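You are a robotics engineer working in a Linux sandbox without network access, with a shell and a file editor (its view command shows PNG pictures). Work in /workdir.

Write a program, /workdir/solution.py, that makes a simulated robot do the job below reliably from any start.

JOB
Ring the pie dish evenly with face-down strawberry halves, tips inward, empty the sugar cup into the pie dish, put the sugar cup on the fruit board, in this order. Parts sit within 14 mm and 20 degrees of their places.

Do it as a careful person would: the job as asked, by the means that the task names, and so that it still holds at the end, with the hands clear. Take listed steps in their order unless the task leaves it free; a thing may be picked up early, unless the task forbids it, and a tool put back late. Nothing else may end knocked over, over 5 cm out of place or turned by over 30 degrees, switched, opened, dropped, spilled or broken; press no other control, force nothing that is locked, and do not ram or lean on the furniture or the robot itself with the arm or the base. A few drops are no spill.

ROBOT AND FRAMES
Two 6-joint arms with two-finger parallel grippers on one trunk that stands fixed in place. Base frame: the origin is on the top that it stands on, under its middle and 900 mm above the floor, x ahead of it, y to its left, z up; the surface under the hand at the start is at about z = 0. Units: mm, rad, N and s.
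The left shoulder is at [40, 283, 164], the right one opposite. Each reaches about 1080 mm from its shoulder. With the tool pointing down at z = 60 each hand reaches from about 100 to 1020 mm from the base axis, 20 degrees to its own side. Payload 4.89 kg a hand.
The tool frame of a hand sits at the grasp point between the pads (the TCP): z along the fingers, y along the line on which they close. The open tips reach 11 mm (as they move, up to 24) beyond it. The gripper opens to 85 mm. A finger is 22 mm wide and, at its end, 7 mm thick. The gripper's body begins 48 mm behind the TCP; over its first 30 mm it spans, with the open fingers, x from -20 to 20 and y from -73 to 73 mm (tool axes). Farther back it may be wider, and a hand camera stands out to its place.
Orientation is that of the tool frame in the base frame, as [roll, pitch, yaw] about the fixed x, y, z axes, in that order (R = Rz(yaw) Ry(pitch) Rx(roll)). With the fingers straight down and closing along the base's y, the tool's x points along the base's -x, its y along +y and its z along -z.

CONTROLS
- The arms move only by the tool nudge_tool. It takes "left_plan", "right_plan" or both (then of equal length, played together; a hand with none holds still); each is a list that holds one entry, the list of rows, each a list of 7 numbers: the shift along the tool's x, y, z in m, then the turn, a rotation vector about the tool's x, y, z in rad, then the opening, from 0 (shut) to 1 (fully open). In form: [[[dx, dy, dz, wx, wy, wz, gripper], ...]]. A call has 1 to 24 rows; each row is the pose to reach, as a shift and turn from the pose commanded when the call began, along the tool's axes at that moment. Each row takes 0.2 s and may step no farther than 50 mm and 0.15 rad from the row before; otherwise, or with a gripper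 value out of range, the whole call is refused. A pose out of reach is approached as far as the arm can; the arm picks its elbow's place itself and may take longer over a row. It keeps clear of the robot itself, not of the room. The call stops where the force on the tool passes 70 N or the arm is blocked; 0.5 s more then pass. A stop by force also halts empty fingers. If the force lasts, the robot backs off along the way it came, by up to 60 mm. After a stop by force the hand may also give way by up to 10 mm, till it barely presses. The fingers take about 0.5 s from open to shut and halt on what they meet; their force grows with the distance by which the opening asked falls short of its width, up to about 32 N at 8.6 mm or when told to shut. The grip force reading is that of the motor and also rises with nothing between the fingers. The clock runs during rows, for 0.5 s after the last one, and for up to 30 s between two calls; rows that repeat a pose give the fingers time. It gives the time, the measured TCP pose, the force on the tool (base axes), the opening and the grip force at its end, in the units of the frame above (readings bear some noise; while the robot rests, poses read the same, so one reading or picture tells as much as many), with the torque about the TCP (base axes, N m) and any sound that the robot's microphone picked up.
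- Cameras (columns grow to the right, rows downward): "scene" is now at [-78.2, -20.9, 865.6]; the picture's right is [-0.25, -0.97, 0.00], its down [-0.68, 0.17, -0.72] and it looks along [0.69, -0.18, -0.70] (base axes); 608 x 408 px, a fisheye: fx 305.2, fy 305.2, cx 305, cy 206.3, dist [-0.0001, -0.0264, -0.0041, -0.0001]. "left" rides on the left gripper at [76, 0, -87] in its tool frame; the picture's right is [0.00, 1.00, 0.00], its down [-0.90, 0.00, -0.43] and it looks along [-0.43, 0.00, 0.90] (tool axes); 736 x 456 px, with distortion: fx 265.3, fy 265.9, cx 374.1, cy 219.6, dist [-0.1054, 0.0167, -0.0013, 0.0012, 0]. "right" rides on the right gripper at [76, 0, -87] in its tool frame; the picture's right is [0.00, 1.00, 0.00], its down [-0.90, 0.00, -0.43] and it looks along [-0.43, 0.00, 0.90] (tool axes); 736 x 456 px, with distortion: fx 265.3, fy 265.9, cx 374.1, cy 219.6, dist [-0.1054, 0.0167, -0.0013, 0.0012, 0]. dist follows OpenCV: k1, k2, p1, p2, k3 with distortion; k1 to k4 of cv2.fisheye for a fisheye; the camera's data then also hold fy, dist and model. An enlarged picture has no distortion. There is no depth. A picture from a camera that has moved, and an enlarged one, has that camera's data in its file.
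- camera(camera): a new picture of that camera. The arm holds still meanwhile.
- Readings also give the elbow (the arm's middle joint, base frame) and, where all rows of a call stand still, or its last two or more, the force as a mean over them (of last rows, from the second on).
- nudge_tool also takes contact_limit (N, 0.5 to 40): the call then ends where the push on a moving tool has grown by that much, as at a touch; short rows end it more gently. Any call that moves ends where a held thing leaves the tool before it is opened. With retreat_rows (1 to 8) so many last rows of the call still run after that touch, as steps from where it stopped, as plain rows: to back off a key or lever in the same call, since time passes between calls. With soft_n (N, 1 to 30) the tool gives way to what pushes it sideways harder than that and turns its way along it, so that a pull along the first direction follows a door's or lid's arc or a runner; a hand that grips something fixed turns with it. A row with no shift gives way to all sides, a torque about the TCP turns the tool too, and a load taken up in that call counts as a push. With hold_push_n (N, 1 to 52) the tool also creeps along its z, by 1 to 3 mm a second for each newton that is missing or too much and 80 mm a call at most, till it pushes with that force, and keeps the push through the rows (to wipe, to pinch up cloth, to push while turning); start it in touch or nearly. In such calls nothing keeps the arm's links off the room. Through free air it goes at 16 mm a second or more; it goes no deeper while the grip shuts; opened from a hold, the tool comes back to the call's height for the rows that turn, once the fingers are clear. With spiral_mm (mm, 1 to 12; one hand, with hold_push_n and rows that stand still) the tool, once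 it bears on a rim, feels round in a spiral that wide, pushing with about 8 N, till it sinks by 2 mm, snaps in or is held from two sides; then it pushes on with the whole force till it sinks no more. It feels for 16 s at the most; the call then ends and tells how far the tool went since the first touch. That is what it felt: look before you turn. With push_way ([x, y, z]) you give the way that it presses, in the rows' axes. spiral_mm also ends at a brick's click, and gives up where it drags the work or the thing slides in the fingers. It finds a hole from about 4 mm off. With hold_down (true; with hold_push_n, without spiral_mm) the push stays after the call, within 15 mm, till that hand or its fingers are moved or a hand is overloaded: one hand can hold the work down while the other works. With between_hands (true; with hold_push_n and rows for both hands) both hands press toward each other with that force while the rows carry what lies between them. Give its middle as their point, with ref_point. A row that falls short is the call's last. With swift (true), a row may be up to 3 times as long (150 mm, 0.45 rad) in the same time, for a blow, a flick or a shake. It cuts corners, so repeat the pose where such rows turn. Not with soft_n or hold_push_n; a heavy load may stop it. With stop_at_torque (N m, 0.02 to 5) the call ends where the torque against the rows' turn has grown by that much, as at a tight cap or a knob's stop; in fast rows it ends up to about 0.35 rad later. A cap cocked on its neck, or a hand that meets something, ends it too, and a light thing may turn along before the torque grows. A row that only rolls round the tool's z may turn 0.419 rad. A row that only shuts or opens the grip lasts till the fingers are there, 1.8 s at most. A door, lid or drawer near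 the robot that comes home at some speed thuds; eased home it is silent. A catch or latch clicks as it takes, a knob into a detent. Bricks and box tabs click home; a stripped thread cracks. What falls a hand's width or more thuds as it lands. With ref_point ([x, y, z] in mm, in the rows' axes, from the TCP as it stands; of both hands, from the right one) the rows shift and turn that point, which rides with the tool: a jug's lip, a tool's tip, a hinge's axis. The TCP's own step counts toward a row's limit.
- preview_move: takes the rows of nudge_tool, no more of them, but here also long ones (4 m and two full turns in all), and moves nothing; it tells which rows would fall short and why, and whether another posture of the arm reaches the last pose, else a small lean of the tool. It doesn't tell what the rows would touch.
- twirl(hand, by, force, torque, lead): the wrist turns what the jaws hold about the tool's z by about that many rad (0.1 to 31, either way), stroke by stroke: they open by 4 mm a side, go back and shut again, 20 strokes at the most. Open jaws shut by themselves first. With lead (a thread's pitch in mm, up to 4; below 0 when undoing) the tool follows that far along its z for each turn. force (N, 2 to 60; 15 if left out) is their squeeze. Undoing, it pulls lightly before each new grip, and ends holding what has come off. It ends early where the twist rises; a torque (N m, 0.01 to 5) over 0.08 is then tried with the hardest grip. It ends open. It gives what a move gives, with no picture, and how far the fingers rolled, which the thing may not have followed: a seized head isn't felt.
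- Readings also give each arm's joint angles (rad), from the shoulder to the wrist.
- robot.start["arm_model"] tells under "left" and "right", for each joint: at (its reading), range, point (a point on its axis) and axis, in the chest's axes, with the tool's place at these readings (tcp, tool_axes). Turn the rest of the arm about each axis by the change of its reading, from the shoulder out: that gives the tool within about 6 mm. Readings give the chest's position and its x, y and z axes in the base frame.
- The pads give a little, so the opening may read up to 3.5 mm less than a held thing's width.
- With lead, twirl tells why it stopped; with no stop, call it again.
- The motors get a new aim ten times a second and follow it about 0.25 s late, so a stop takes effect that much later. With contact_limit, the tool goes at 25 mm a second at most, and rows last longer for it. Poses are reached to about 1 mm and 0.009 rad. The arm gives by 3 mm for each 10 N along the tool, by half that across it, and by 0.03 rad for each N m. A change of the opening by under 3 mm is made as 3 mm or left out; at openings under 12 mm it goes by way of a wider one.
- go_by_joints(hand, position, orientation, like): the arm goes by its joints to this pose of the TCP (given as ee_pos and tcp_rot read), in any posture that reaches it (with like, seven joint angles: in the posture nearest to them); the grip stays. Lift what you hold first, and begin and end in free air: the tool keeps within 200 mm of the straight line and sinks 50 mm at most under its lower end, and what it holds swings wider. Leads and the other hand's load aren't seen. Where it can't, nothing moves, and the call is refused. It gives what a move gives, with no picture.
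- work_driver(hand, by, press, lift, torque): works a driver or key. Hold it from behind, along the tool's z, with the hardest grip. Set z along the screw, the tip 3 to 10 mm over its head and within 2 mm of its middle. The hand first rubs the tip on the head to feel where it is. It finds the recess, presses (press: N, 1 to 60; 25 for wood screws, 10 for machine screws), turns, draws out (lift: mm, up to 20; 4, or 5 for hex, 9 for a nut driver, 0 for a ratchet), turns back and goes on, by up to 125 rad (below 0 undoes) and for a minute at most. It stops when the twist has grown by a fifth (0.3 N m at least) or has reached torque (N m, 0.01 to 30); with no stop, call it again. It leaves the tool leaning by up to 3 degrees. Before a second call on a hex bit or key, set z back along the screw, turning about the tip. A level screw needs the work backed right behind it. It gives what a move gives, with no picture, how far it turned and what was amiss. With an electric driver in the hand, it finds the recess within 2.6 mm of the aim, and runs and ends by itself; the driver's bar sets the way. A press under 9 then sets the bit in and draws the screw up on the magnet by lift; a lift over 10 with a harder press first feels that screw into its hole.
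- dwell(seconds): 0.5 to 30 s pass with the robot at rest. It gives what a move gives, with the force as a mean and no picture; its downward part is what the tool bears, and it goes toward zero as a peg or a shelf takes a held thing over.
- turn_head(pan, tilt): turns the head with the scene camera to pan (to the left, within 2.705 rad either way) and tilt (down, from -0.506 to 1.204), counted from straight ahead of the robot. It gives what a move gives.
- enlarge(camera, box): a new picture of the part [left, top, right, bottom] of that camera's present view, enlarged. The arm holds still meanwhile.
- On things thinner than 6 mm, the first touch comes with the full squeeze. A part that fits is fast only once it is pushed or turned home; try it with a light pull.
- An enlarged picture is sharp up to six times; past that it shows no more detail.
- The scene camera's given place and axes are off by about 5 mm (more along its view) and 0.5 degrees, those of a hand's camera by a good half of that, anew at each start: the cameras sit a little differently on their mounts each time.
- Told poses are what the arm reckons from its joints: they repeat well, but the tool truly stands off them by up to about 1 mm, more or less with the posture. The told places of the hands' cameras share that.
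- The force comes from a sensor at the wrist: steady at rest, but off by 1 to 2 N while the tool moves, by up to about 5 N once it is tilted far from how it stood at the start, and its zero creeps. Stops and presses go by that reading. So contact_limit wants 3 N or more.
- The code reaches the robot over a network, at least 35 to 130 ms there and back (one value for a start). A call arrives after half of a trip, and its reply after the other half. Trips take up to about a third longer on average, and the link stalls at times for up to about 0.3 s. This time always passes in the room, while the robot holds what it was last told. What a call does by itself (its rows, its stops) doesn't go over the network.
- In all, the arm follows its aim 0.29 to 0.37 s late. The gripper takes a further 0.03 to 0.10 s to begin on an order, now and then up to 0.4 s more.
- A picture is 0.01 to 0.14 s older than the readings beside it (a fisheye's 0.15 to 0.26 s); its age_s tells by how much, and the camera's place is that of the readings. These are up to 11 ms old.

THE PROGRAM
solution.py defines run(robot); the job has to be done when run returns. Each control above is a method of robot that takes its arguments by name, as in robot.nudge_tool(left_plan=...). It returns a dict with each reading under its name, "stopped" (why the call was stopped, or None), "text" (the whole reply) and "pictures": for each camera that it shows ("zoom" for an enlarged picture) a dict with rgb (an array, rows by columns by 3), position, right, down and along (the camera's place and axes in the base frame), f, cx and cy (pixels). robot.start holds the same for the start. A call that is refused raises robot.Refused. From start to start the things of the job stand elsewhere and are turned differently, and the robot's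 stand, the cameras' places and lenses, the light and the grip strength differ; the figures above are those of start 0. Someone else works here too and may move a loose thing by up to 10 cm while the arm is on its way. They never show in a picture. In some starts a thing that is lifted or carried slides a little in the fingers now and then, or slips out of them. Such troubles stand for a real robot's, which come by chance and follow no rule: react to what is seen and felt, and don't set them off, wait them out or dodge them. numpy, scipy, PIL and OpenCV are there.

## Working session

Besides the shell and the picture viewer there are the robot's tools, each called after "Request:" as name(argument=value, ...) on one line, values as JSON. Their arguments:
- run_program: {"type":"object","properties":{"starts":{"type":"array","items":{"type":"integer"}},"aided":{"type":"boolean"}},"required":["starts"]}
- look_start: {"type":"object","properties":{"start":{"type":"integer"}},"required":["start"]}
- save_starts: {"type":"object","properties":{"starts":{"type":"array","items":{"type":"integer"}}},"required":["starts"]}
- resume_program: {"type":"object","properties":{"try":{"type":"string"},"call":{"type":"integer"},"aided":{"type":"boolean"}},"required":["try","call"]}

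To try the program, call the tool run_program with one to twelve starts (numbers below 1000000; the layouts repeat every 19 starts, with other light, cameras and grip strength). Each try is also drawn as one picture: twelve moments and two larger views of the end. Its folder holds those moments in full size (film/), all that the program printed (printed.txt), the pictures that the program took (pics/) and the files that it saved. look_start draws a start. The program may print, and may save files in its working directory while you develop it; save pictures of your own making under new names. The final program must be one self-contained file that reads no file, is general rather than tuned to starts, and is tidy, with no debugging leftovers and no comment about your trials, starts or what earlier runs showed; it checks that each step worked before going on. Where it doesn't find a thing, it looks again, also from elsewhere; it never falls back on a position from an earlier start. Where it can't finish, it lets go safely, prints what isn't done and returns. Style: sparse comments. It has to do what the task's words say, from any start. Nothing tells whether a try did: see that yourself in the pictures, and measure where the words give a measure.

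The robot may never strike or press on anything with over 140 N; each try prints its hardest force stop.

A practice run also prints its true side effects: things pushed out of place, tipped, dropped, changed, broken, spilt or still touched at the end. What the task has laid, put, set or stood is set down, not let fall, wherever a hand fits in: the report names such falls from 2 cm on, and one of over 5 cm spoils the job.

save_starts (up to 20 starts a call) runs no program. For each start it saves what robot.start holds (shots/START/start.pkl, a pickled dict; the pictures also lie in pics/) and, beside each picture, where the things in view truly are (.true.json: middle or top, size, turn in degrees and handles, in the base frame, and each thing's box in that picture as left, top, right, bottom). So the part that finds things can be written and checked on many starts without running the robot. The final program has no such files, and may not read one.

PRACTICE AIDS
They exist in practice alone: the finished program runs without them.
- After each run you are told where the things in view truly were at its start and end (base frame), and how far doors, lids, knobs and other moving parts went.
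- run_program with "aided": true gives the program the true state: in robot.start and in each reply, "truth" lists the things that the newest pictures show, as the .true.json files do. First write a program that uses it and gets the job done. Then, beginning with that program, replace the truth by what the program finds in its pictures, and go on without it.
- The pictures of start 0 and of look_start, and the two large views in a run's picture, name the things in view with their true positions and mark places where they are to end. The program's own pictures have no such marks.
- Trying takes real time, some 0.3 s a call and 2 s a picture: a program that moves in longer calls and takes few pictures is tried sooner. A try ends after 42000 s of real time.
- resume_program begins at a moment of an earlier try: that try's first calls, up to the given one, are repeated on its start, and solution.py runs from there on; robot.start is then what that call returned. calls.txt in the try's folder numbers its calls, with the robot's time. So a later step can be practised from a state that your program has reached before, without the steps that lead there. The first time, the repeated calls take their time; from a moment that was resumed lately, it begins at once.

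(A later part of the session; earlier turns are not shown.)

View /workdir/pics/m0.png

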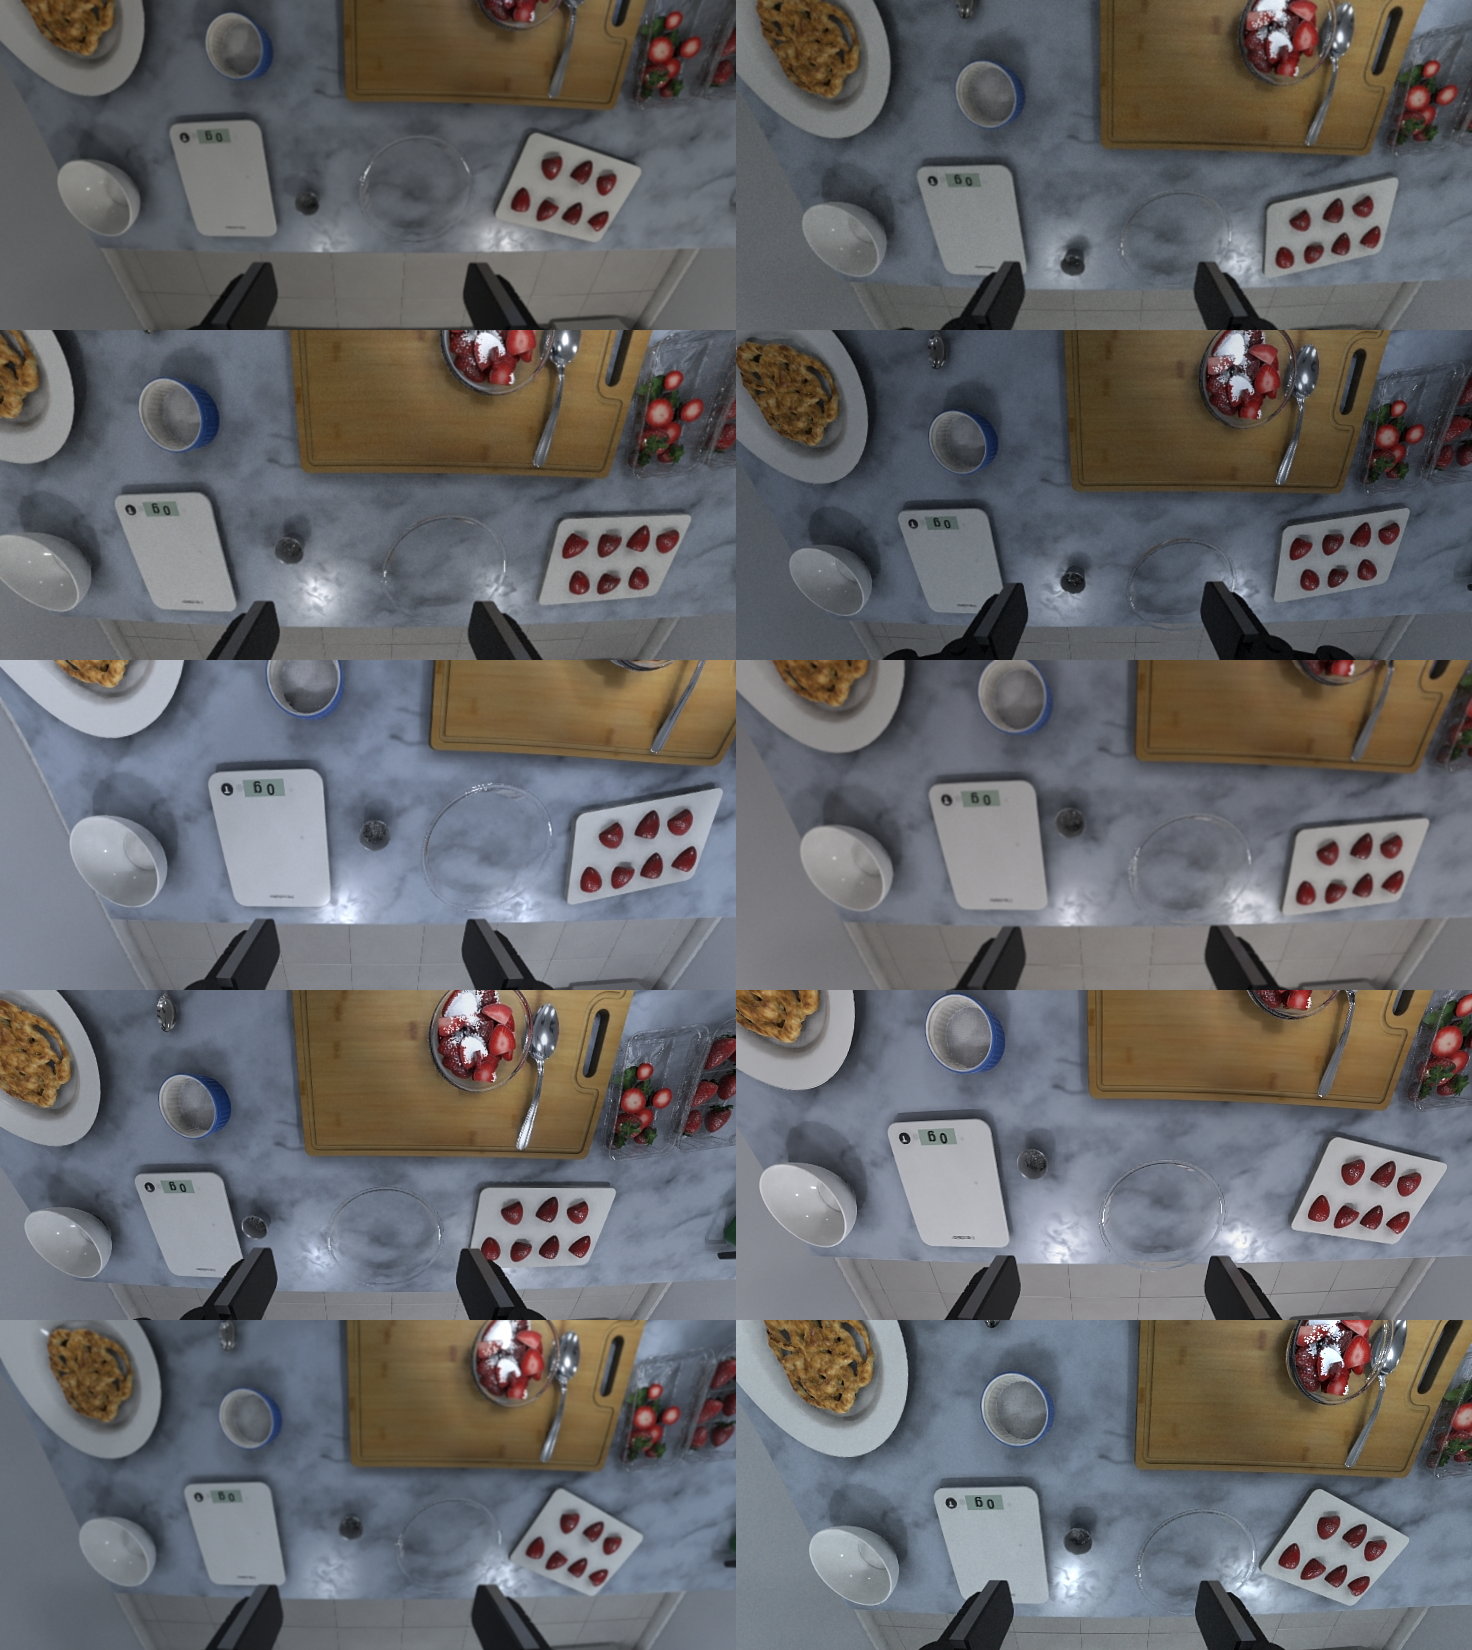

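View /workdir/pics/m1.png

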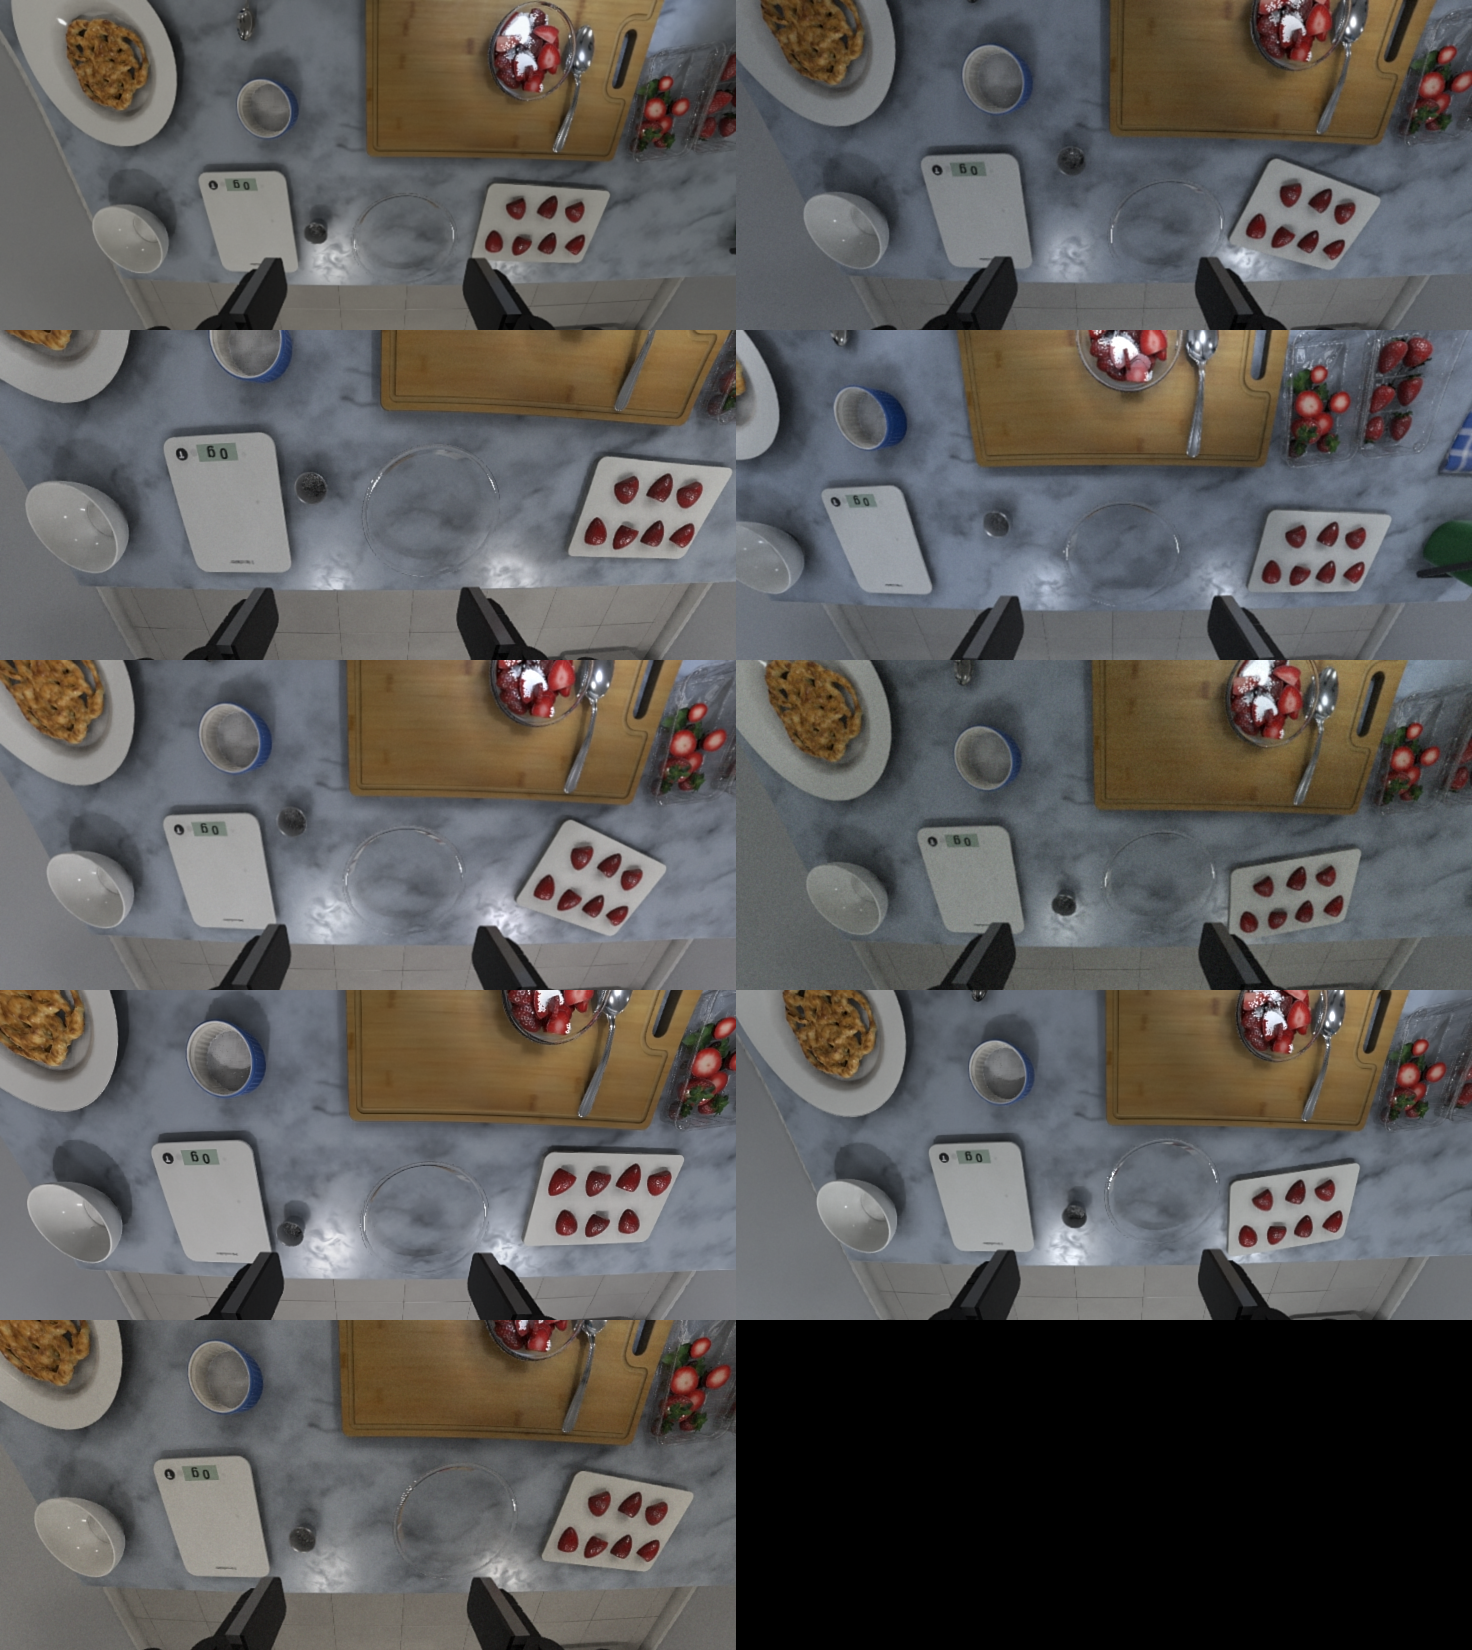

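```bash
cd /workdir; cat > base.py <<'E'
import numpy as np, cv2
from scipy.spatial.transform import Rotation as Rot

def down(yaw):
    return Rot.from_euler('z', yaw).as_matrix() @ np.diag([-1., 1., -1.])

class Arm:
    def __init__(s, robot, side):
        s.robot, s.side, s.grip = robot, side, 1.0
        s.read(robot.start)
    def read(s, r):
        s.last = r
        s.p = np.array(r[s.side+'_ee_pos'], float)
        s.R = Rot.from_euler('xyz', r[s.side+'_tcp_rot']).as_matrix()
        s.gap = r[s.side+'_finger_gap']; s.force=np.array(r[s.side+'_contact_force']); s.gf=r[s.side+'_grasp_force']
        s.q = r[s.side+'_joint angles']
    def rows(s, poses):
        return [[*(s.R.T@(p-s.p)/1000), *Rot.from_matrix(s.R.T@R).as_rotvec(), g] for p,R,g in poses]
    def move(s, p=None, R=None, grip=None, step=40., turn=0.13, **kw):
        p = s.p if p is None else np.array(p,float); R = s.R if R is None else R
        if grip is not None: s.grip = grip
        while True:
            rv = Rot.from_matrix(s.R.T@R).as_rotvec()
            n = max(1,int(np.ceil(max(np.linalg.norm(p-s.p)/step, np.linalg.norm(rv)/turn))))
            poses=[(s.p+(p-s.p)*k/n, s.R@Rot.from_rotvec(rv*k/n).as_matrix(), s.grip) for k in range(1,min(n,24)+1)]
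            r = s.robot.nudge_tool(**{s.side+'_plan':[[[float(x) for x in row] for row in s.rows(poses)]]}, **kw)
            s.read(r)
            if n<=24 or r['stopped']: return r
E
cat base.py > solution.py; cat >> solution.py <<'E'

def run(robot):
    T = robot.start['truth']
    print(T)
    T = T['things'] if isinstance(T,dict) else T
    g = lambda n:[t for t in T if t['name']==n]
    L,Rr = Arm(robot,'left'),Arm(robot,'right')
    dish=np.array(g('pie dish')[0]['centre']); cup=np.array(g('sugar cup')[0]['centre']); board=np.array(g('fruit board')[0]['centre'])
    r=Rr.move([dish[0],dish[1],160],down(0)); print(r['text']); print(r.keys(), r['pictures'].keys())
    r=robot.camera(camera='right'); print(r['text'])
    r=robot.enlarge(camera='right',box=[200,20,550,300]); print(r['text'], {k:v for k,v in r['pictures']['zoom'].items() if k!='rgb'})
    r=Rr.move([cup[0],cup[1],80],down(0))
    r=robot.camera(camera='right')
    r=robot.enlarge(camera='right',box=[290,100,460,270])
    Rt=Rot.from_euler('y',-0.9).as_matrix()@down(0)
    r=Rr.move([cup[0]-40,cup[1],120],Rt); print(r['text'])
    r=robot.camera(camera='right')
    Rr.move([cup[0]-40,cup[1],250],down(0))
    r=L.move([board[0]+30,board[1],140],down(0))
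    r=robot.camera(camera='left')
    r=robot.enlarge(camera='left',box=[150,0,600,280])
    r=robot.turn_head(pan=-0.3,tilt=0.9)
    r=robot.camera(camera='scene')
E
```

```text
(no output)
```

Request:
run_program(starts=[0], aided=true)

```text
start 0: the program ran to its end; ended at 13 s after 14 calls; force stops 0; side effects: none; picture: runs/003_start0/film.png
truly, at the start (base frame, mm): pie dish middle [614.0, -110.0, 20.0], turned -84.0 degrees; strawberry half middle [631.0, 95.0, 21.0], turned 94.0 degrees; strawberry half middle [658.0, 150.0, 21.0], turned -115.0 degrees; strawberry half middle [659.0, 214.0, 21.0], turned 70.0 degrees; strawberry half middle [675.0, 278.0, 21.0], turned 51.0 degrees; strawberry half middle [572.0, 139.0, 21.0], turned -75.0 degrees; strawberry half middle [575.0, 206.0, 21.0], turned 62.0 degrees; strawberry half middle [602.0, 262.0, 21.0], turned -77.0 degrees; sugar cup middle [634.0, -304.0, 17.0], turned -21.0 degrees; fruit board middle [620.0, 193.0, 6.0], turned 77.0 degrees; strawberry top middle [409.0, 281.0, 21.0], turned -116.0 degrees; strawberry top middle [434.0, 281.0, 13.0], turned -98.0 degrees; strawberry slice middle [335.0, 2.0, 70.0], turned -155.0 degrees; strawberry slice middle [333.0, -23.0, 54.0], turned -47.0 degrees; strawberry slice middle [344.0, 16.0, 60.0], turned 86.0 degrees; strawberry slice middle [316.0, -28.0, 55.0], turned -32.0 degrees
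truly, at the end (base frame, mm): pie dish middle [614.0, -110.0, 20.0], turned -84.0 degrees; strawberry half middle [631.0, 95.0, 21.0], turned 94.0 degrees; strawberry half middle [658.0, 150.0, 21.0], turned -115.0 degrees; strawberry half middle [659.0, 214.0, 21.0], turned 70.0 degrees; strawberry half middle [675.0, 278.0, 21.0], turned 51.0 degrees; strawberry half middle [572.0, 139.0, 21.0], turned -75.0 degrees; strawberry half middle [575.0, 206.0, 21.0], turned 62.0 degrees; strawberry half middle [602.0, 262.0, 21.0], turned -77.0 degrees; sugar cup middle [634.0, -304.0, 17.0], turned -21.0 degrees; fruit board middle [620.0, 193.0, 6.0], turned 77.0 degrees; strawberry top middle [434.0, 281.0, 13.0], turned -98.0 degrees; kitchen scale middle [600.0, -460.0, 9.0], turned -90.0 degrees; strawberry top middle [409.0, 281.0, 21.0], turned -116.0 degrees; strawberry top middle [423.0, 337.0, 10.0], turned -101.0 degrees; strawberry top middle [396.0, 309.0, 10.0], turned -96.0 degrees; strawberry top middle [371.0, 279.0, 11.0], turned -111.0 degrees
truly, parts that move: kitchen scale tare button slides from 0 (shut) to 2 (open) mm: -0 at the start, -0 to -0 on the way, -0 at the end
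z': [57.0, 63.0]}, {'name': 'strawberry slice', 'centre': [316.0, -28.0, 55.0], 'size': [29.0, 26.0, 9.0], 'yaw': -32.0, 'tilt': 23, 'foot_top_z': [44.0, 66.0]}]
t: 2.2
left_ee_pos: [516.0, 218.4, 412.9]
left_tcp_rot: [-3.141, 0.0, 3.14]
left_contact_force: [-0.4, 0.1, 0.0]
left_moment: [-0.01, -0.05, -0.01]
left_finger_gap: 85.0
left_grasp_force: 0.1
left_joint angles: [0.143, -0.014, 0.0, 1.415, 1.401, 1.571, 0.141]
left_elbow: [53.2, 414.0, 589.1]
right_ee_pos: [613.7, -110.2, 159.5]
right_tcp_rot: [-3.142, -0.002, -3.141]
right_contact_force: [-0.1, -0.1, 0.7]
right_moment: [-0.01, -0.01, 0.01]
right_finger_gap: 85.0
right_grasp_force: 0.0
right_joint angles: [0.297, 0.387, 0.0, 1.592, 1.977, 1.571, 0.298]
right_elbow: [212.1, -366.1, 557.1]
right joints allow a turn about the tool's z of: [2.618, -3.316]
chest position: [-0.1, 0.0, 163.9]
chest axes: [[1.0, 0.0001, 0.0], [-0.0001, 1.0, 0.0], [0.0, 0.0, 1.0]]
head pan, tilt: [-0.25, 0.773]
dict_keys(['stopped', 'text', 't', 'left_ee_pos', 'left_tcp_rot', 'left_contact_force', 'left_moment', 'left_finger_gap', 'left_grasp_force', 'left_joint angles', 'left_elbow', 'right_ee_pos', 'right_tcp_rot', 'right_contact_force', 'right_moment', 'right_finger_gap', 'right_grasp_force', 'right_joint angles', 'right_elbow', "right joints allow a turn about the tool's z of", 'chest position', 'chest axes', 'head pan, tilt', 'truth', 'pictures']) dict_keys([])
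taken
1.48 times; it has an f, cx and cy of its own {'position': array([ 537.3, -109.6,  246. ]), 'right': array([ 1.e-03,  1.e+00, -9.e-04]), 'down': array([ 9.029e-01, -6.000e-04,  4.299e-01]), 'along': array([ 0.4299, -0.0012, -0.9029]), 'f': 392.2, 'cx': 367.7, 'cy': 328.0, 'age_s': 0.12}
t: 6.7
left_ee_pos: [516.0, 218.4, 412.9]
left_tcp_rot: [-3.141, 0.0, 3.14]
left_contact_force: [0.0, 0.1, -0.2]
left_moment: [-0.01, 0.0, 0.0]
left_finger_gap: 85.0
left_grasp_force: 0.0
left_joint angles: [0.143, -0.014, 0.0, 1.415, 1.401, 1.571, 0.141]
left_elbow: [53.2, 414.0, 589.1]
right_ee_pos: [594.1, -303.6, 120.2]
right_tcp_rot: [-3.133, 0.902, -3.138]
right_contact_force: [3.6, 0.2, -1.2]
right_moment: [-0.03, 0.2, -0.06]
right_finger_gap: 85.0
right_grasp_force: 0.1
right_joint angles: [-0.047, 0.358, 0.0, 2.452, 3.712, 1.539, -0.033]
right_elbow: [208.8, -419.9, 561.9]
right joints allow a turn about the tool's z of: [2.967, -2.967]
chest position: [-0.1, 0.0, 163.9]
chest axes: [[1.0, 0.0, 0.0], [0.0, 1.0, 0.0], [0.0, 0.0, 1.0]]
head pan, tilt: [-0.25, 0.773]
```

```bash
cd /workdir; ls runs/003_start0 runs/003_start0/pics; cat runs/003_start0/calls.txt; python3 -c "
import cv2,numpy as np,glob
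f=sorted(glob.glob('runs/003_start0/pics/*.png'))
for x in f: print(x,cv2.imread(x).shape)
"
```

```text
runs/003_start0:
calls.txt
film
film.png
pics
printed.txt
solution.py

runs/003_start0/pics:
000_left.json
000_left.png
000_right.json
000_right.png
000_scene.json
000_scene.png
002_right.json
002_right.png
003_zoom.json
003_zoom.png
005_right.json
005_right.png
006_zoom.json
006_zoom.png
009_right.json
009_right.png
012_left.json
012_left.png
013_zoom.json
013_zoom.png
016_scene.json
016_scene.png
1 2.2 s nudge_tool
2 2.3 s camera
3 2.4 s enlarge
4 4.4 s nudge_tool
5 4.4 s camera
6 4.5 s enlarge
7 6.7 s nudge_tool
8 6.8 s camera
9 9.2 s nudge_tool
10 11.6 s nudge_tool
11 11.7 s camera
12 11.8 s enlarge
13 13.0 s turn_head
14 13.1 s camera
runs/003_start0/pics/000_left.png (456, 736, 3)
runs/003_start0/pics/000_right.png (456, 736, 3)
runs/003_start0/pics/000_scene.png (408, 608, 3)
runs/003_start0/pics/002_right.png (456, 736, 3)
runs/003_start0/pics/003_zoom.png (454, 736, 3)
runs/003_start0/pics/005_right.png (456, 736, 3)
runs/003_start0/pics/006_zoom.png (454, 736, 3)
runs/003_start0/pics/009_right.png (456, 736, 3)
runs/003_start0/pics/012_left.png (456, 736, 3)
runs/003_start0/pics/013_zoom.png (454, 736, 3)
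runs/003_start0/pics/016_scene.png (408, 608, 3)
```

View /workdir/runs/003_start0/film.png

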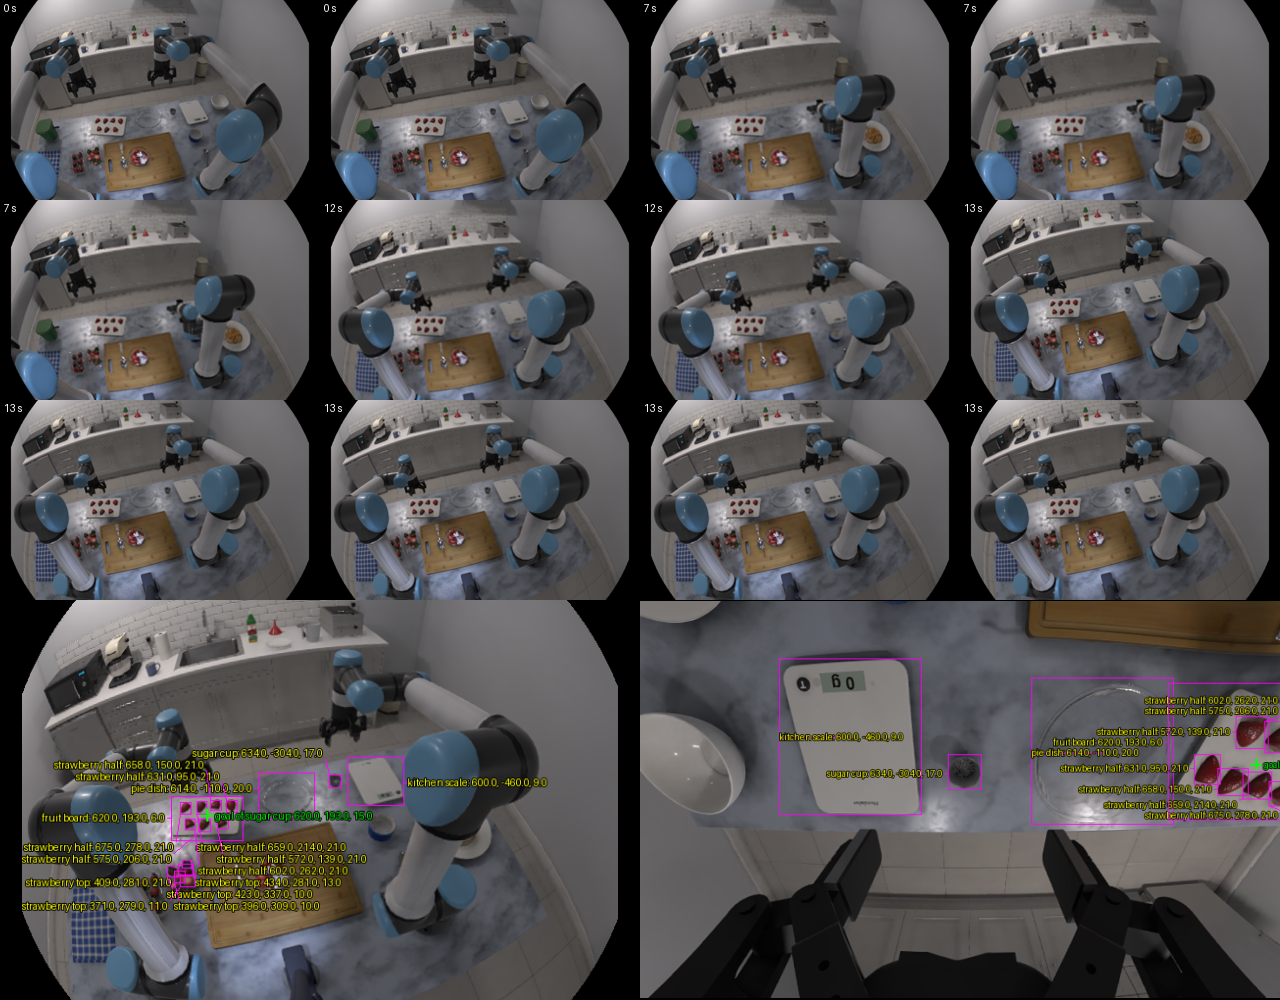

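```bash
cd /workdir; cat > mont.py <<'E'
import sys,cv2,numpy as np
out=sys.argv[1]; cols=int(sys.argv[2]); sc=float(sys.argv[3]); fs=sys.argv[4:]
ims=[cv2.imread(f) for f in fs]
h=max(i.shape[0] for i in ims); w=max(i.shape[1] for i in ims)
T=[]
for f,i in zip(fs,ims):
    t=np.zeros((h,w,3),np.uint8); t[:i.shape[0],:i.shape[1]]=i
    t=cv2.resize(t,None,fx=sc,fy=sc,interpolation=cv2.INTER_AREA if sc<1 else cv2.INTER_CUBIC)
    cv2.putText(t,'/'.join(f.split('/')[-3:])[-36:],(4,14),0,0.45,(0,255,255),1); T.append(t)
while len(T)%cols: T.append(T[0]*0)
cv2.imwrite(out,np.vstack([np.hstack(T[i:i+cols]) for i in range(0,len(T),cols)]))
E
P=runs/003_start0/pics; python3 mont.py pics/a.png 2 1 $P/002_right.png $P/003_zoom.png $P/005_right.png $P/006_zoom.png $P/009_right.png $P/012_left.png $P/013_zoom.png
```

```text
(no output)
```

View /workdir/pics/a.png

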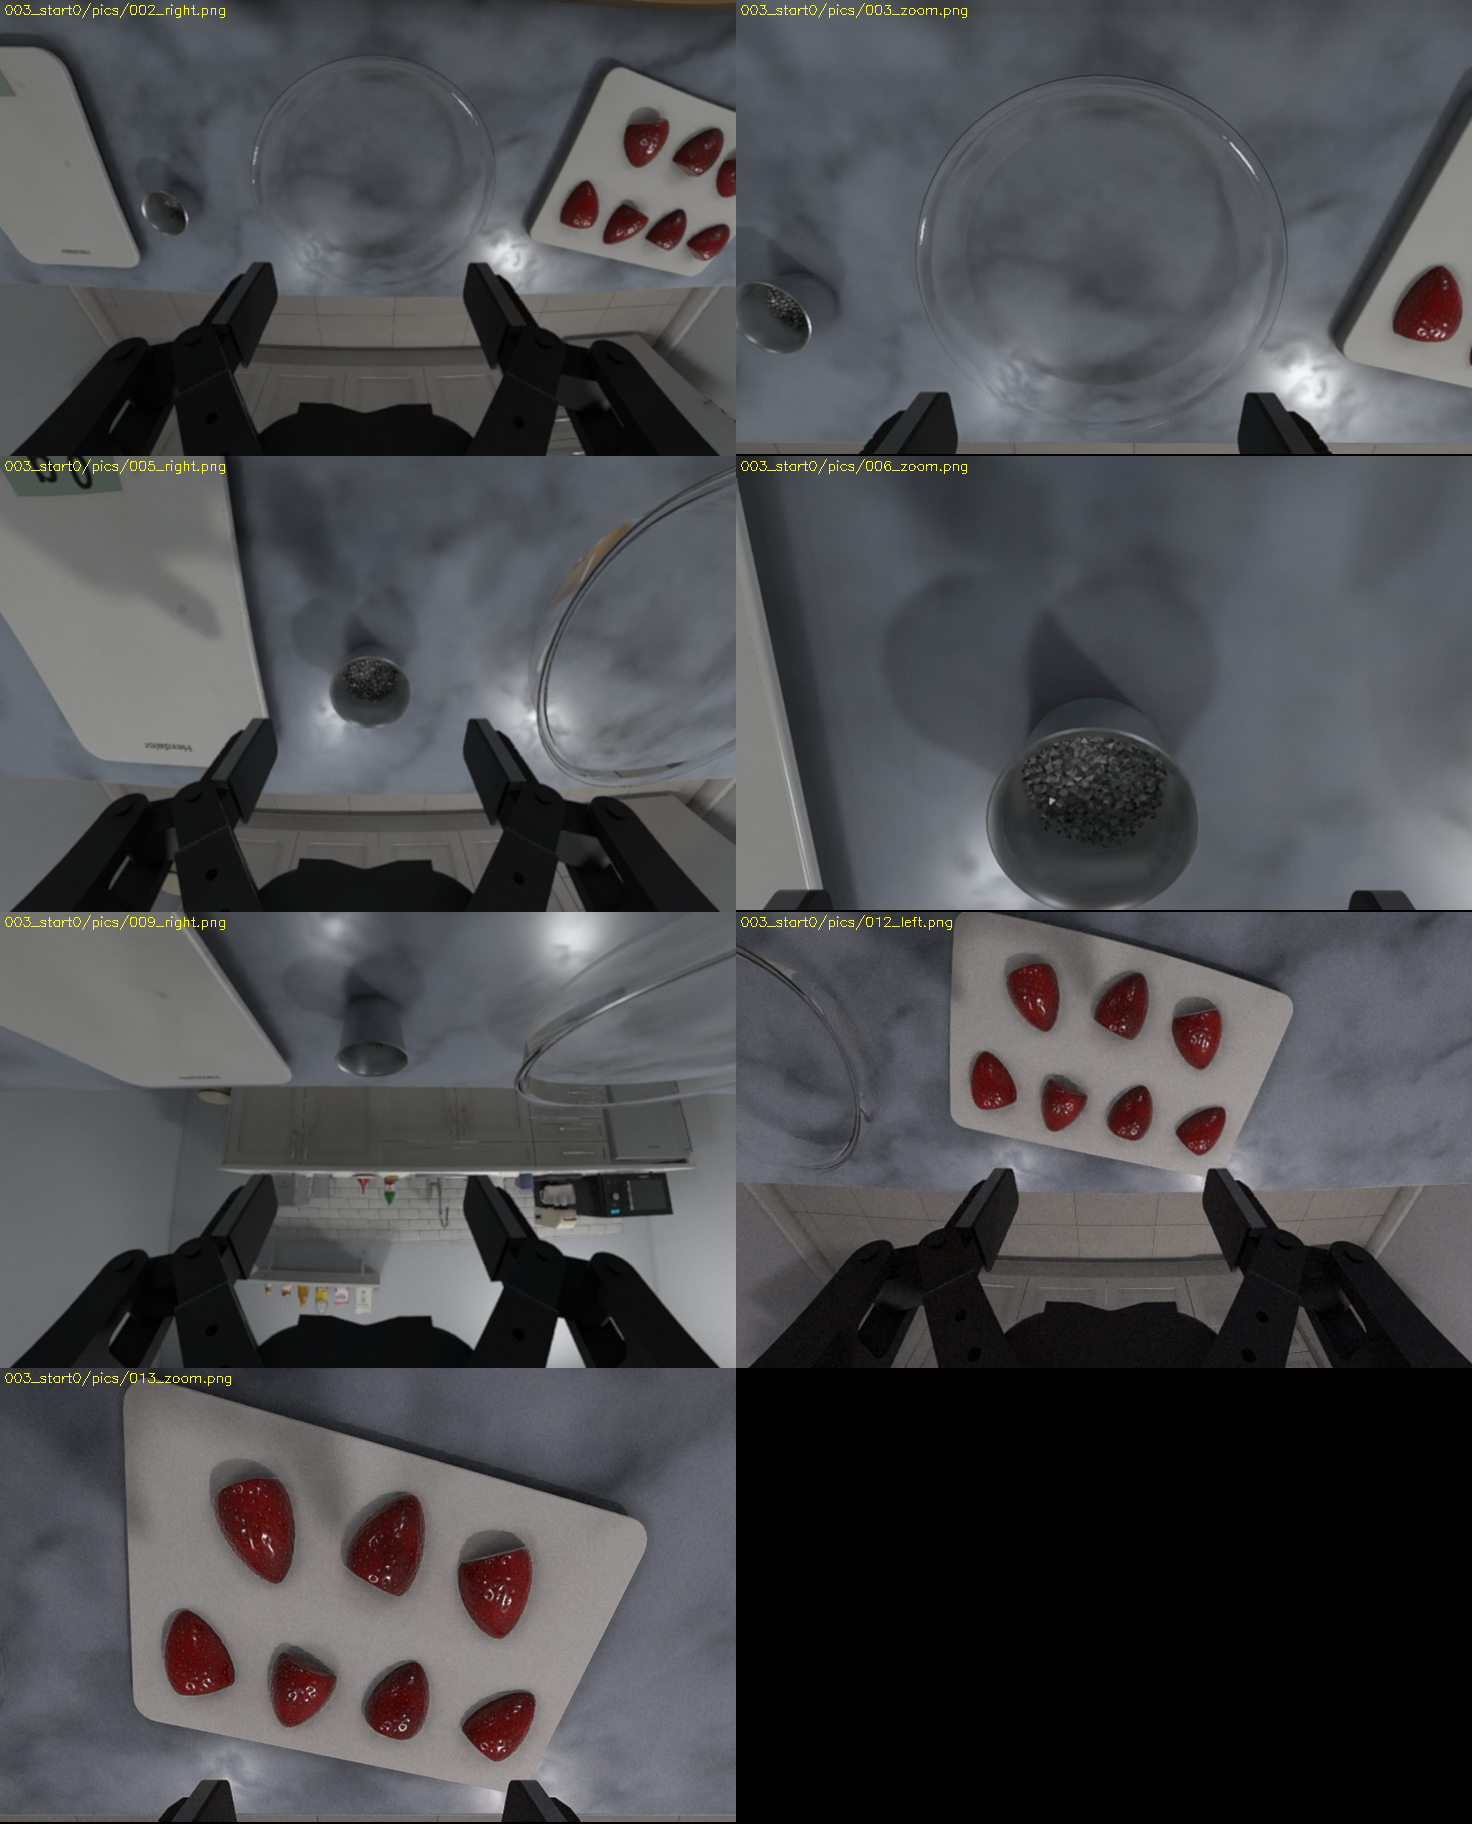

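```bash
cd /workdir; cat base.py > solution.py; cat >> solution.py <<'E'

def things(r,n):
    T=r['truth']; T = T['things'] if isinstance(T,dict) else T
    return [t for t in T if t['name']==n]
def run(robot):
    g = lambda n:things(robot.start,n)
    L,A = Arm(robot,'left'),Arm(robot,'right')
    dish=np.array(g('pie dish')[0]['centre']); cup=np.array(g('sugar cup')[0]['centre']); board=np.array(g('fruit board')[0]['centre'])
    L.move([450,450,300],down(0))
    for gap in (85,60,50,38,0):
        A.move([540,-240,45],down(0),grip=gap/85); A.move()
        r=A.move([540,-240,5],step=4,contact_limit=3)
        print('table',gap,A.gap,A.p,A.force,r['stopped']); 
        r=robot.dwell(seconds=0.5); A.read(r); print('   ',A.p,A.force)
        A.move([540,-240,45])
    A.move([540,-240,90])
    A.move([dish[0],dish[1],90])
    for rr in (0,60,68,72,76,80,84):
        A.move([dish[0],dish[1]-rr,65])
        r=A.move([dish[0],dish[1]-rr,15],step=4,contact_limit=3)
        r2=robot.dwell(seconds=0.5); A.read(r2)
        print('dish',rr,A.p,A.force,r['stopped'])
        A.move([dish[0],dish[1]-rr,65])
    A.move([dish[0],dish[1],100])
    h=g('strawberry half')[0]
    yaw=np.radians(h['yaw']+90-180)
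    d=-np.array([np.cos(yaw),np.sin(yaw),0])
    c=np.array(h['centre'])-5*d
    A.move([c[0],c[1],100],down(yaw),grip=52/85)
    robot.camera(camera='right')
    A.move([c[0],c[1],37.5],step=15)
    robot.camera(camera='right')
    for gap in (43,40,37,34):
        r=A.move(grip=gap/85); r=robot.dwell(seconds=0.5); A.read(r)
        print('grip',gap,A.gap,A.gf,A.force)
    robot.camera(camera='right')
    A.move([c[0],c[1],80],step=15)
    r=robot.camera(camera='right'); print(A.gap,A.gf,A.force,things(r,'strawberry half'))
    A.move([dish[0]+58,dish[1],80],down(0))
    r=robot.camera(camera='right')
    r=A.move([dish[0]+58,dish[1],20],step=4,contact_limit=3); print(r['text'])
    r=robot.camera(camera='right')
    A.move(grip=44/85)
    A.move([dish[0]+58,dish[1],80])
    r=robot.camera(camera='right'); print(things(r,'strawberry half'))
E
```

```text
(no output)
```

Request:
run_program(starts=[0], aided=true)

```text
start 0: the program ran to its end; ended at 106 s after 79 calls; force stops 0; side effects: none; picture: runs/004_start0/film.png
truly, at the start (base frame, mm): pie dish middle [614.0, -110.0, 20.0], turned -84.0 degrees; strawberry half middle [631.0, 95.0, 21.0], turned 94.0 degrees; strawberry half middle [658.0, 150.0, 21.0], turned -115.0 degrees; strawberry half middle [659.0, 214.0, 21.0], turned 70.0 degrees; strawberry half middle [675.0, 278.0, 21.0], turned 51.0 degrees; strawberry half middle [572.0, 139.0, 21.0], turned -75.0 degrees; strawberry half middle [575.0, 206.0, 21.0], turned 62.0 degrees; strawberry half middle [602.0, 262.0, 21.0], turned -77.0 degrees; sugar cup middle [634.0, -304.0, 17.0], turned -21.0 degrees; fruit board middle [620.0, 193.0, 6.0], turned 77.0 degrees; strawberry top middle [409.0, 281.0,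 21.0], turned -116.0 degrees; strawberry top middle [434.0, 281.0, 13.0], turned -98.0 degrees; strawberry slice middle [335.0, 2.0, 70.0], turned -155.0 degrees; strawberry slice middle [333.0, -23.0, 54.0], turned -47.0 degrees; strawberry slice middle [344.0, 16.0, 60.0], turned 86.0 degrees; strawberry slice middle [316.0, -28.0, 55.0], turned -32.0 degrees
truly, at the end (base frame, mm): pie dish middle [614.0, -116.0, 20.0], turned -84.0 degrees; strawberry half middle [666.0, -110.0, 14.0], turned 91.0 degrees; strawberry half middle [658.0, 150.0, 21.0], turned -115.0 degrees; strawberry half middle [659.0, 214.0, 21.0], turned 70.0 degrees; strawberry half middle [675.0, 278.0, 21.0], turned 51.0 degrees; strawberry half middle [572.0, 139.0, 21.0], turned -75.0 degrees; strawberry half middle [575.0, 206.0, 21.0], turned 62.0 degrees; strawberry half middle [602.0, 262.0, 21.0], turned -77.0 degrees; sugar cup middle [634.0, -304.0, 17.0], turned -21.0 degrees; fruit board middle [620.0, 193.0, 6.0], turned 77.0 degrees; strawberry middle [392.0, 453.0, 14.0], turned -71.0 degrees; strawberry middle [398.0, 406.0, 15.0], turned 76.0 degrees; strawberry middle [354.0, 400.0, 15.0], turned -106.0 degrees; strawberry middle [340.0, 445.0, 14.0], turned -74.0 degrees; strawberry clamshell middle [345.0, 421.0, 19.0], turned -81.0 degrees; strawberry top middle [423.0, 337.0, 10.0], turned -101.0 degrees
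truly, parts that move: kitchen scale tare button slides from 0 (shut) to 2 (open) mm: -0 at the start, -0 to -0 on the way, -0 at the end
'strawberry half', 'centre': [675.0, 278.0, 21.0], 'size': [38.0, 43.0, 18.0], 'yaw': 51.0, 'tilt': 0, 'foot_top_z': [12.0, 30.0]}, {'name': 'strawberry half', 'centre': [572.0, 139.0, 21.0], 'size': [38.0, 43.0, 18.0], 'yaw': -75.0, 'tilt': 0, 'foot_top_z': [12.0, 30.0]}, {'name': 'strawberry half', 'centre': [575.0, 206.0, 21.0], 'size': [38.0, 43.0, 18.0], 'yaw': 62.0, 'tilt': 0, 'foot_top_z': [12.0, 30.0]}, {'name': 'strawberry half', 'centre': [602.0, 262.0, 21.0], 'size': [38.0, 43.0, 18.0], 'yaw': -77.0, 'tilt': 0, 'foot_top_z': [12.0, 30.0]}]
t: 103.2
left_ee_pos: [449.7, 450.0, 300.2]
left_tcp_rot: [3.142, 0.0, 3.14]
left_contact_force: [0.0, -0.4, -0.4]
left_moment: [0.07, -0.03, 0.01]
left_finger_gap: 85.0
left_grasp_force: 0.1
left_joint angles: [-0.428, -0.295, 0.0, 1.939, 1.644, 1.571, -0.429]
left_elbow: [-50.1, 362.0, 571.0]
right_ee_pos: [672.5, -109.4, 29.1]
right_tcp_rot: [-3.136, -0.002, -3.138]
right_contact_force: [0.1, -0.4, 0.3]
right_moment: [0.03, 0.02, 0.01]
right_finger_gap: 34.7
right_grasp_force: 6.4
right_joint angles: [0.274, 0.651, 0.0, 1.548, 2.196, 1.574, 0.271]
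right_elbow: [306.1, -343.0, 502.0]
right joints allow a turn about the tool's z of: [2.793, -3.316]
chest position: [-0.1, 0.0, 163.9]
chest axes: [[1.0, 0.0, 0.0], [0.0, 1.0, 0.0], [0.0, 0.0, 1.0]]
head pan, tilt: [-0.25, 0.773]
stopped in row 16 (right hand): the force on the tool changed by as much as was asked; the commanded pose now lies on the row's line, as far along as the tool got
[{'name': 'strawberry half', 'centre': [666.0, -110.0, 14.0], 'size': [38.0, 43.0, 18.0], 'yaw': 91.0, 'tilt': 0, 'foot_top_z': [5.0, 23.0]}, {'name': 'strawberry half', 'centre': [658.0, 150.0, 21.0], 'size': [38.0, 43.0, 18.0], 'yaw': -115.0, 'tilt': 0, 'foot_top_z': [12.0, 30.0]}, {'name': 'strawberry half', 'centre': [659.0, 214.0, 21.0], 'size': [38.0, 43.0, 18.0], 'yaw': 70.0, 'tilt': 0, 'foot_top_z': [12.0, 30.0]}, {'name': 'strawberry half', 'centre': [675.0, 278.0, 21.0], 'size': [38.0, 43.0, 18.0], 'yaw': 51.0, 'tilt': 0, 'foot_top_z': [12.0, 30.0]}, {'name': 'strawberry half', 'centre': [572.0, 139.0, 21.0], 'size': [38.0, 43.0, 18.0], 'yaw': -75.0, 'tilt': 0, 'foot_top_z': [12.0, 30.0]}, {'name': 'strawberry half', 'centre': [575.0, 206.0, 21.0], 'size': [38.0, 43.0, 18.0], 'yaw': 62.0, 'tilt': 0, 'foot_top_z': [12.0, 30.0]}, {'name': 'strawberry half', 'centre': [602.0, 262.0, 21.0], 'size': [38.0, 43.0, 18.0], 'yaw': -77.0, 'tilt': 0, 'foot_top_z': [12.0, 30.0]}]
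```

```bash
cd /workdir; cut -c1-260 runs/004_start0/printed.txt | head -26; python3 mont.py pics/a.png 2 1 $(ls runs/004_start0/pics/*right.png | tail -7)
```

```text
table 85 85.0 [ 540.4 -240.1   11.3] [ 0.1 -0.4  1.5] stopped in row 11 (right hand): the force on the tool changed by as much as was asked; the commanded pose now lies on the row's line, as far along as the tool got
    [ 540.4 -240.    11.4] [-0.1 -0.4  0.9]
table 60 60.5 [ 539.8 -239.9   18.9] [0.2 0.  1.6] stopped in row 10 (right hand): the force on the tool changed by as much as was asked; the commanded pose now lies on the row's line, as far along as the tool got
    [ 539.7 -239.9   18.9] [ 0.  -0.1  1.2]
table 50 49.9 [ 539.8 -240.5   21. ] [-0.2  0.   1.8] stopped in row 8 (right hand): the force on the tool changed by as much as was asked; the commanded pose now lies on the row's line, as far along as the tool got
    [ 539.8 -240.5   21. ] [-0.1 -0.1  0.9]
table 38 38.2 [ 539.9 -240.2   23. ] [-0.2 -0.1  2.3] stopped in row 8 (right hand): the force on the tool changed by as much as was asked; the commanded pose now lies on the row's line, as far along as the tool got
    [ 539.9 -240.2   23. ] [-0.2 -0.2  1.1]
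table 0 0.0 [ 540.  -240.2   24. ] [-0.2 -0.2  1.4] stopped in row 8 (right hand): the force on the tool changed by as much as was asked; the commanded pose now lies on the row's line, as far along as the tool got
    [ 540.  -240.2   24. ] [-0.2 -0.3  0.9]
dish 0 [ 614.5 -110.1   28.8] [-0.5  0.1  1.1] stopped in row 12 (right hand): the force on the tool changed by as much as was asked; the commanded pose now lies on the row's line, as far along as the tool got
dish 60 [ 614.1 -170.1   28.9] [0.3 0.  1.1] stopped in row 12 (right hand): the force on the tool changed by as much as was asked; the commanded pose now lies on the row's line, as far along as the tool got
dish 68 [ 614.3 -178.2   29.1] [-0.3  0.1  0.9] stopped in row 12 (right hand): the force on the tool changed by as much as was asked; the commanded pose now lies on the row's line, as far along as the tool got
dish 72 [ 614.5 -182.5   29.1] [ 0.  -0.1  0.4] stopped in row 12 (right hand): the force on the tool changed by as much as was asked; the commanded pose now lies on the row's line, as far along as the tool got
dish 76 [ 614.  -185.5   33.2] [-0.5  0.3  0.2] stopped in row 11 (right hand): the force on the tool changed by as much as was asked; the commanded pose now lies on the row's line, as far along as the tool got
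dish 80 [ 614.8 -189.9   41.7] [-0.2 -0.1  0.3] stopped in row 9 (right hand): the force on the tool changed by as much as was asked; the commanded pose now lies on the row's line, as far along as the tool got
dish 84 [ 614.1 -194.2   48.2] [-0.4 -0.1  0.2] stopped in row 7 (right hand): the force on the tool changed by as much as was asked; the commanded pose now lies on the row's line, as far along as the tool got
grip 43 43.3 0.0 [-0.3  0.   0.7]
grip 40 40.6 0.0 [-0.4 -0.1  0.7]
grip 37 37.4 0.1 [-0.5  0.   0.7]
grip 34 34.7 1.0 [-0.3 -0.2  1.1]
34.7 1.3 [-0.3  0.  -0.1] [{'name': 'strawberry half', 'centre': [630.0, 95.0, 64.0], 'size': [38.0, 43.0, 18.0], 'yaw': 94.0, 'tilt': 0, 'foot_top_z': [55.0, 73.0]}, {'name': 'strawberry half', 'centre': [658.0, 150.0, 21.0], 'size': [38.0, 43.0, 18.0], 'yaw'
t: 103.2
left_ee_pos: [449.7, 450.0, 300.2]
left_tcp_rot: [3.142, 0.0, 3.14]
left_contact_force: [0.0, -0.4, -0.4]
```

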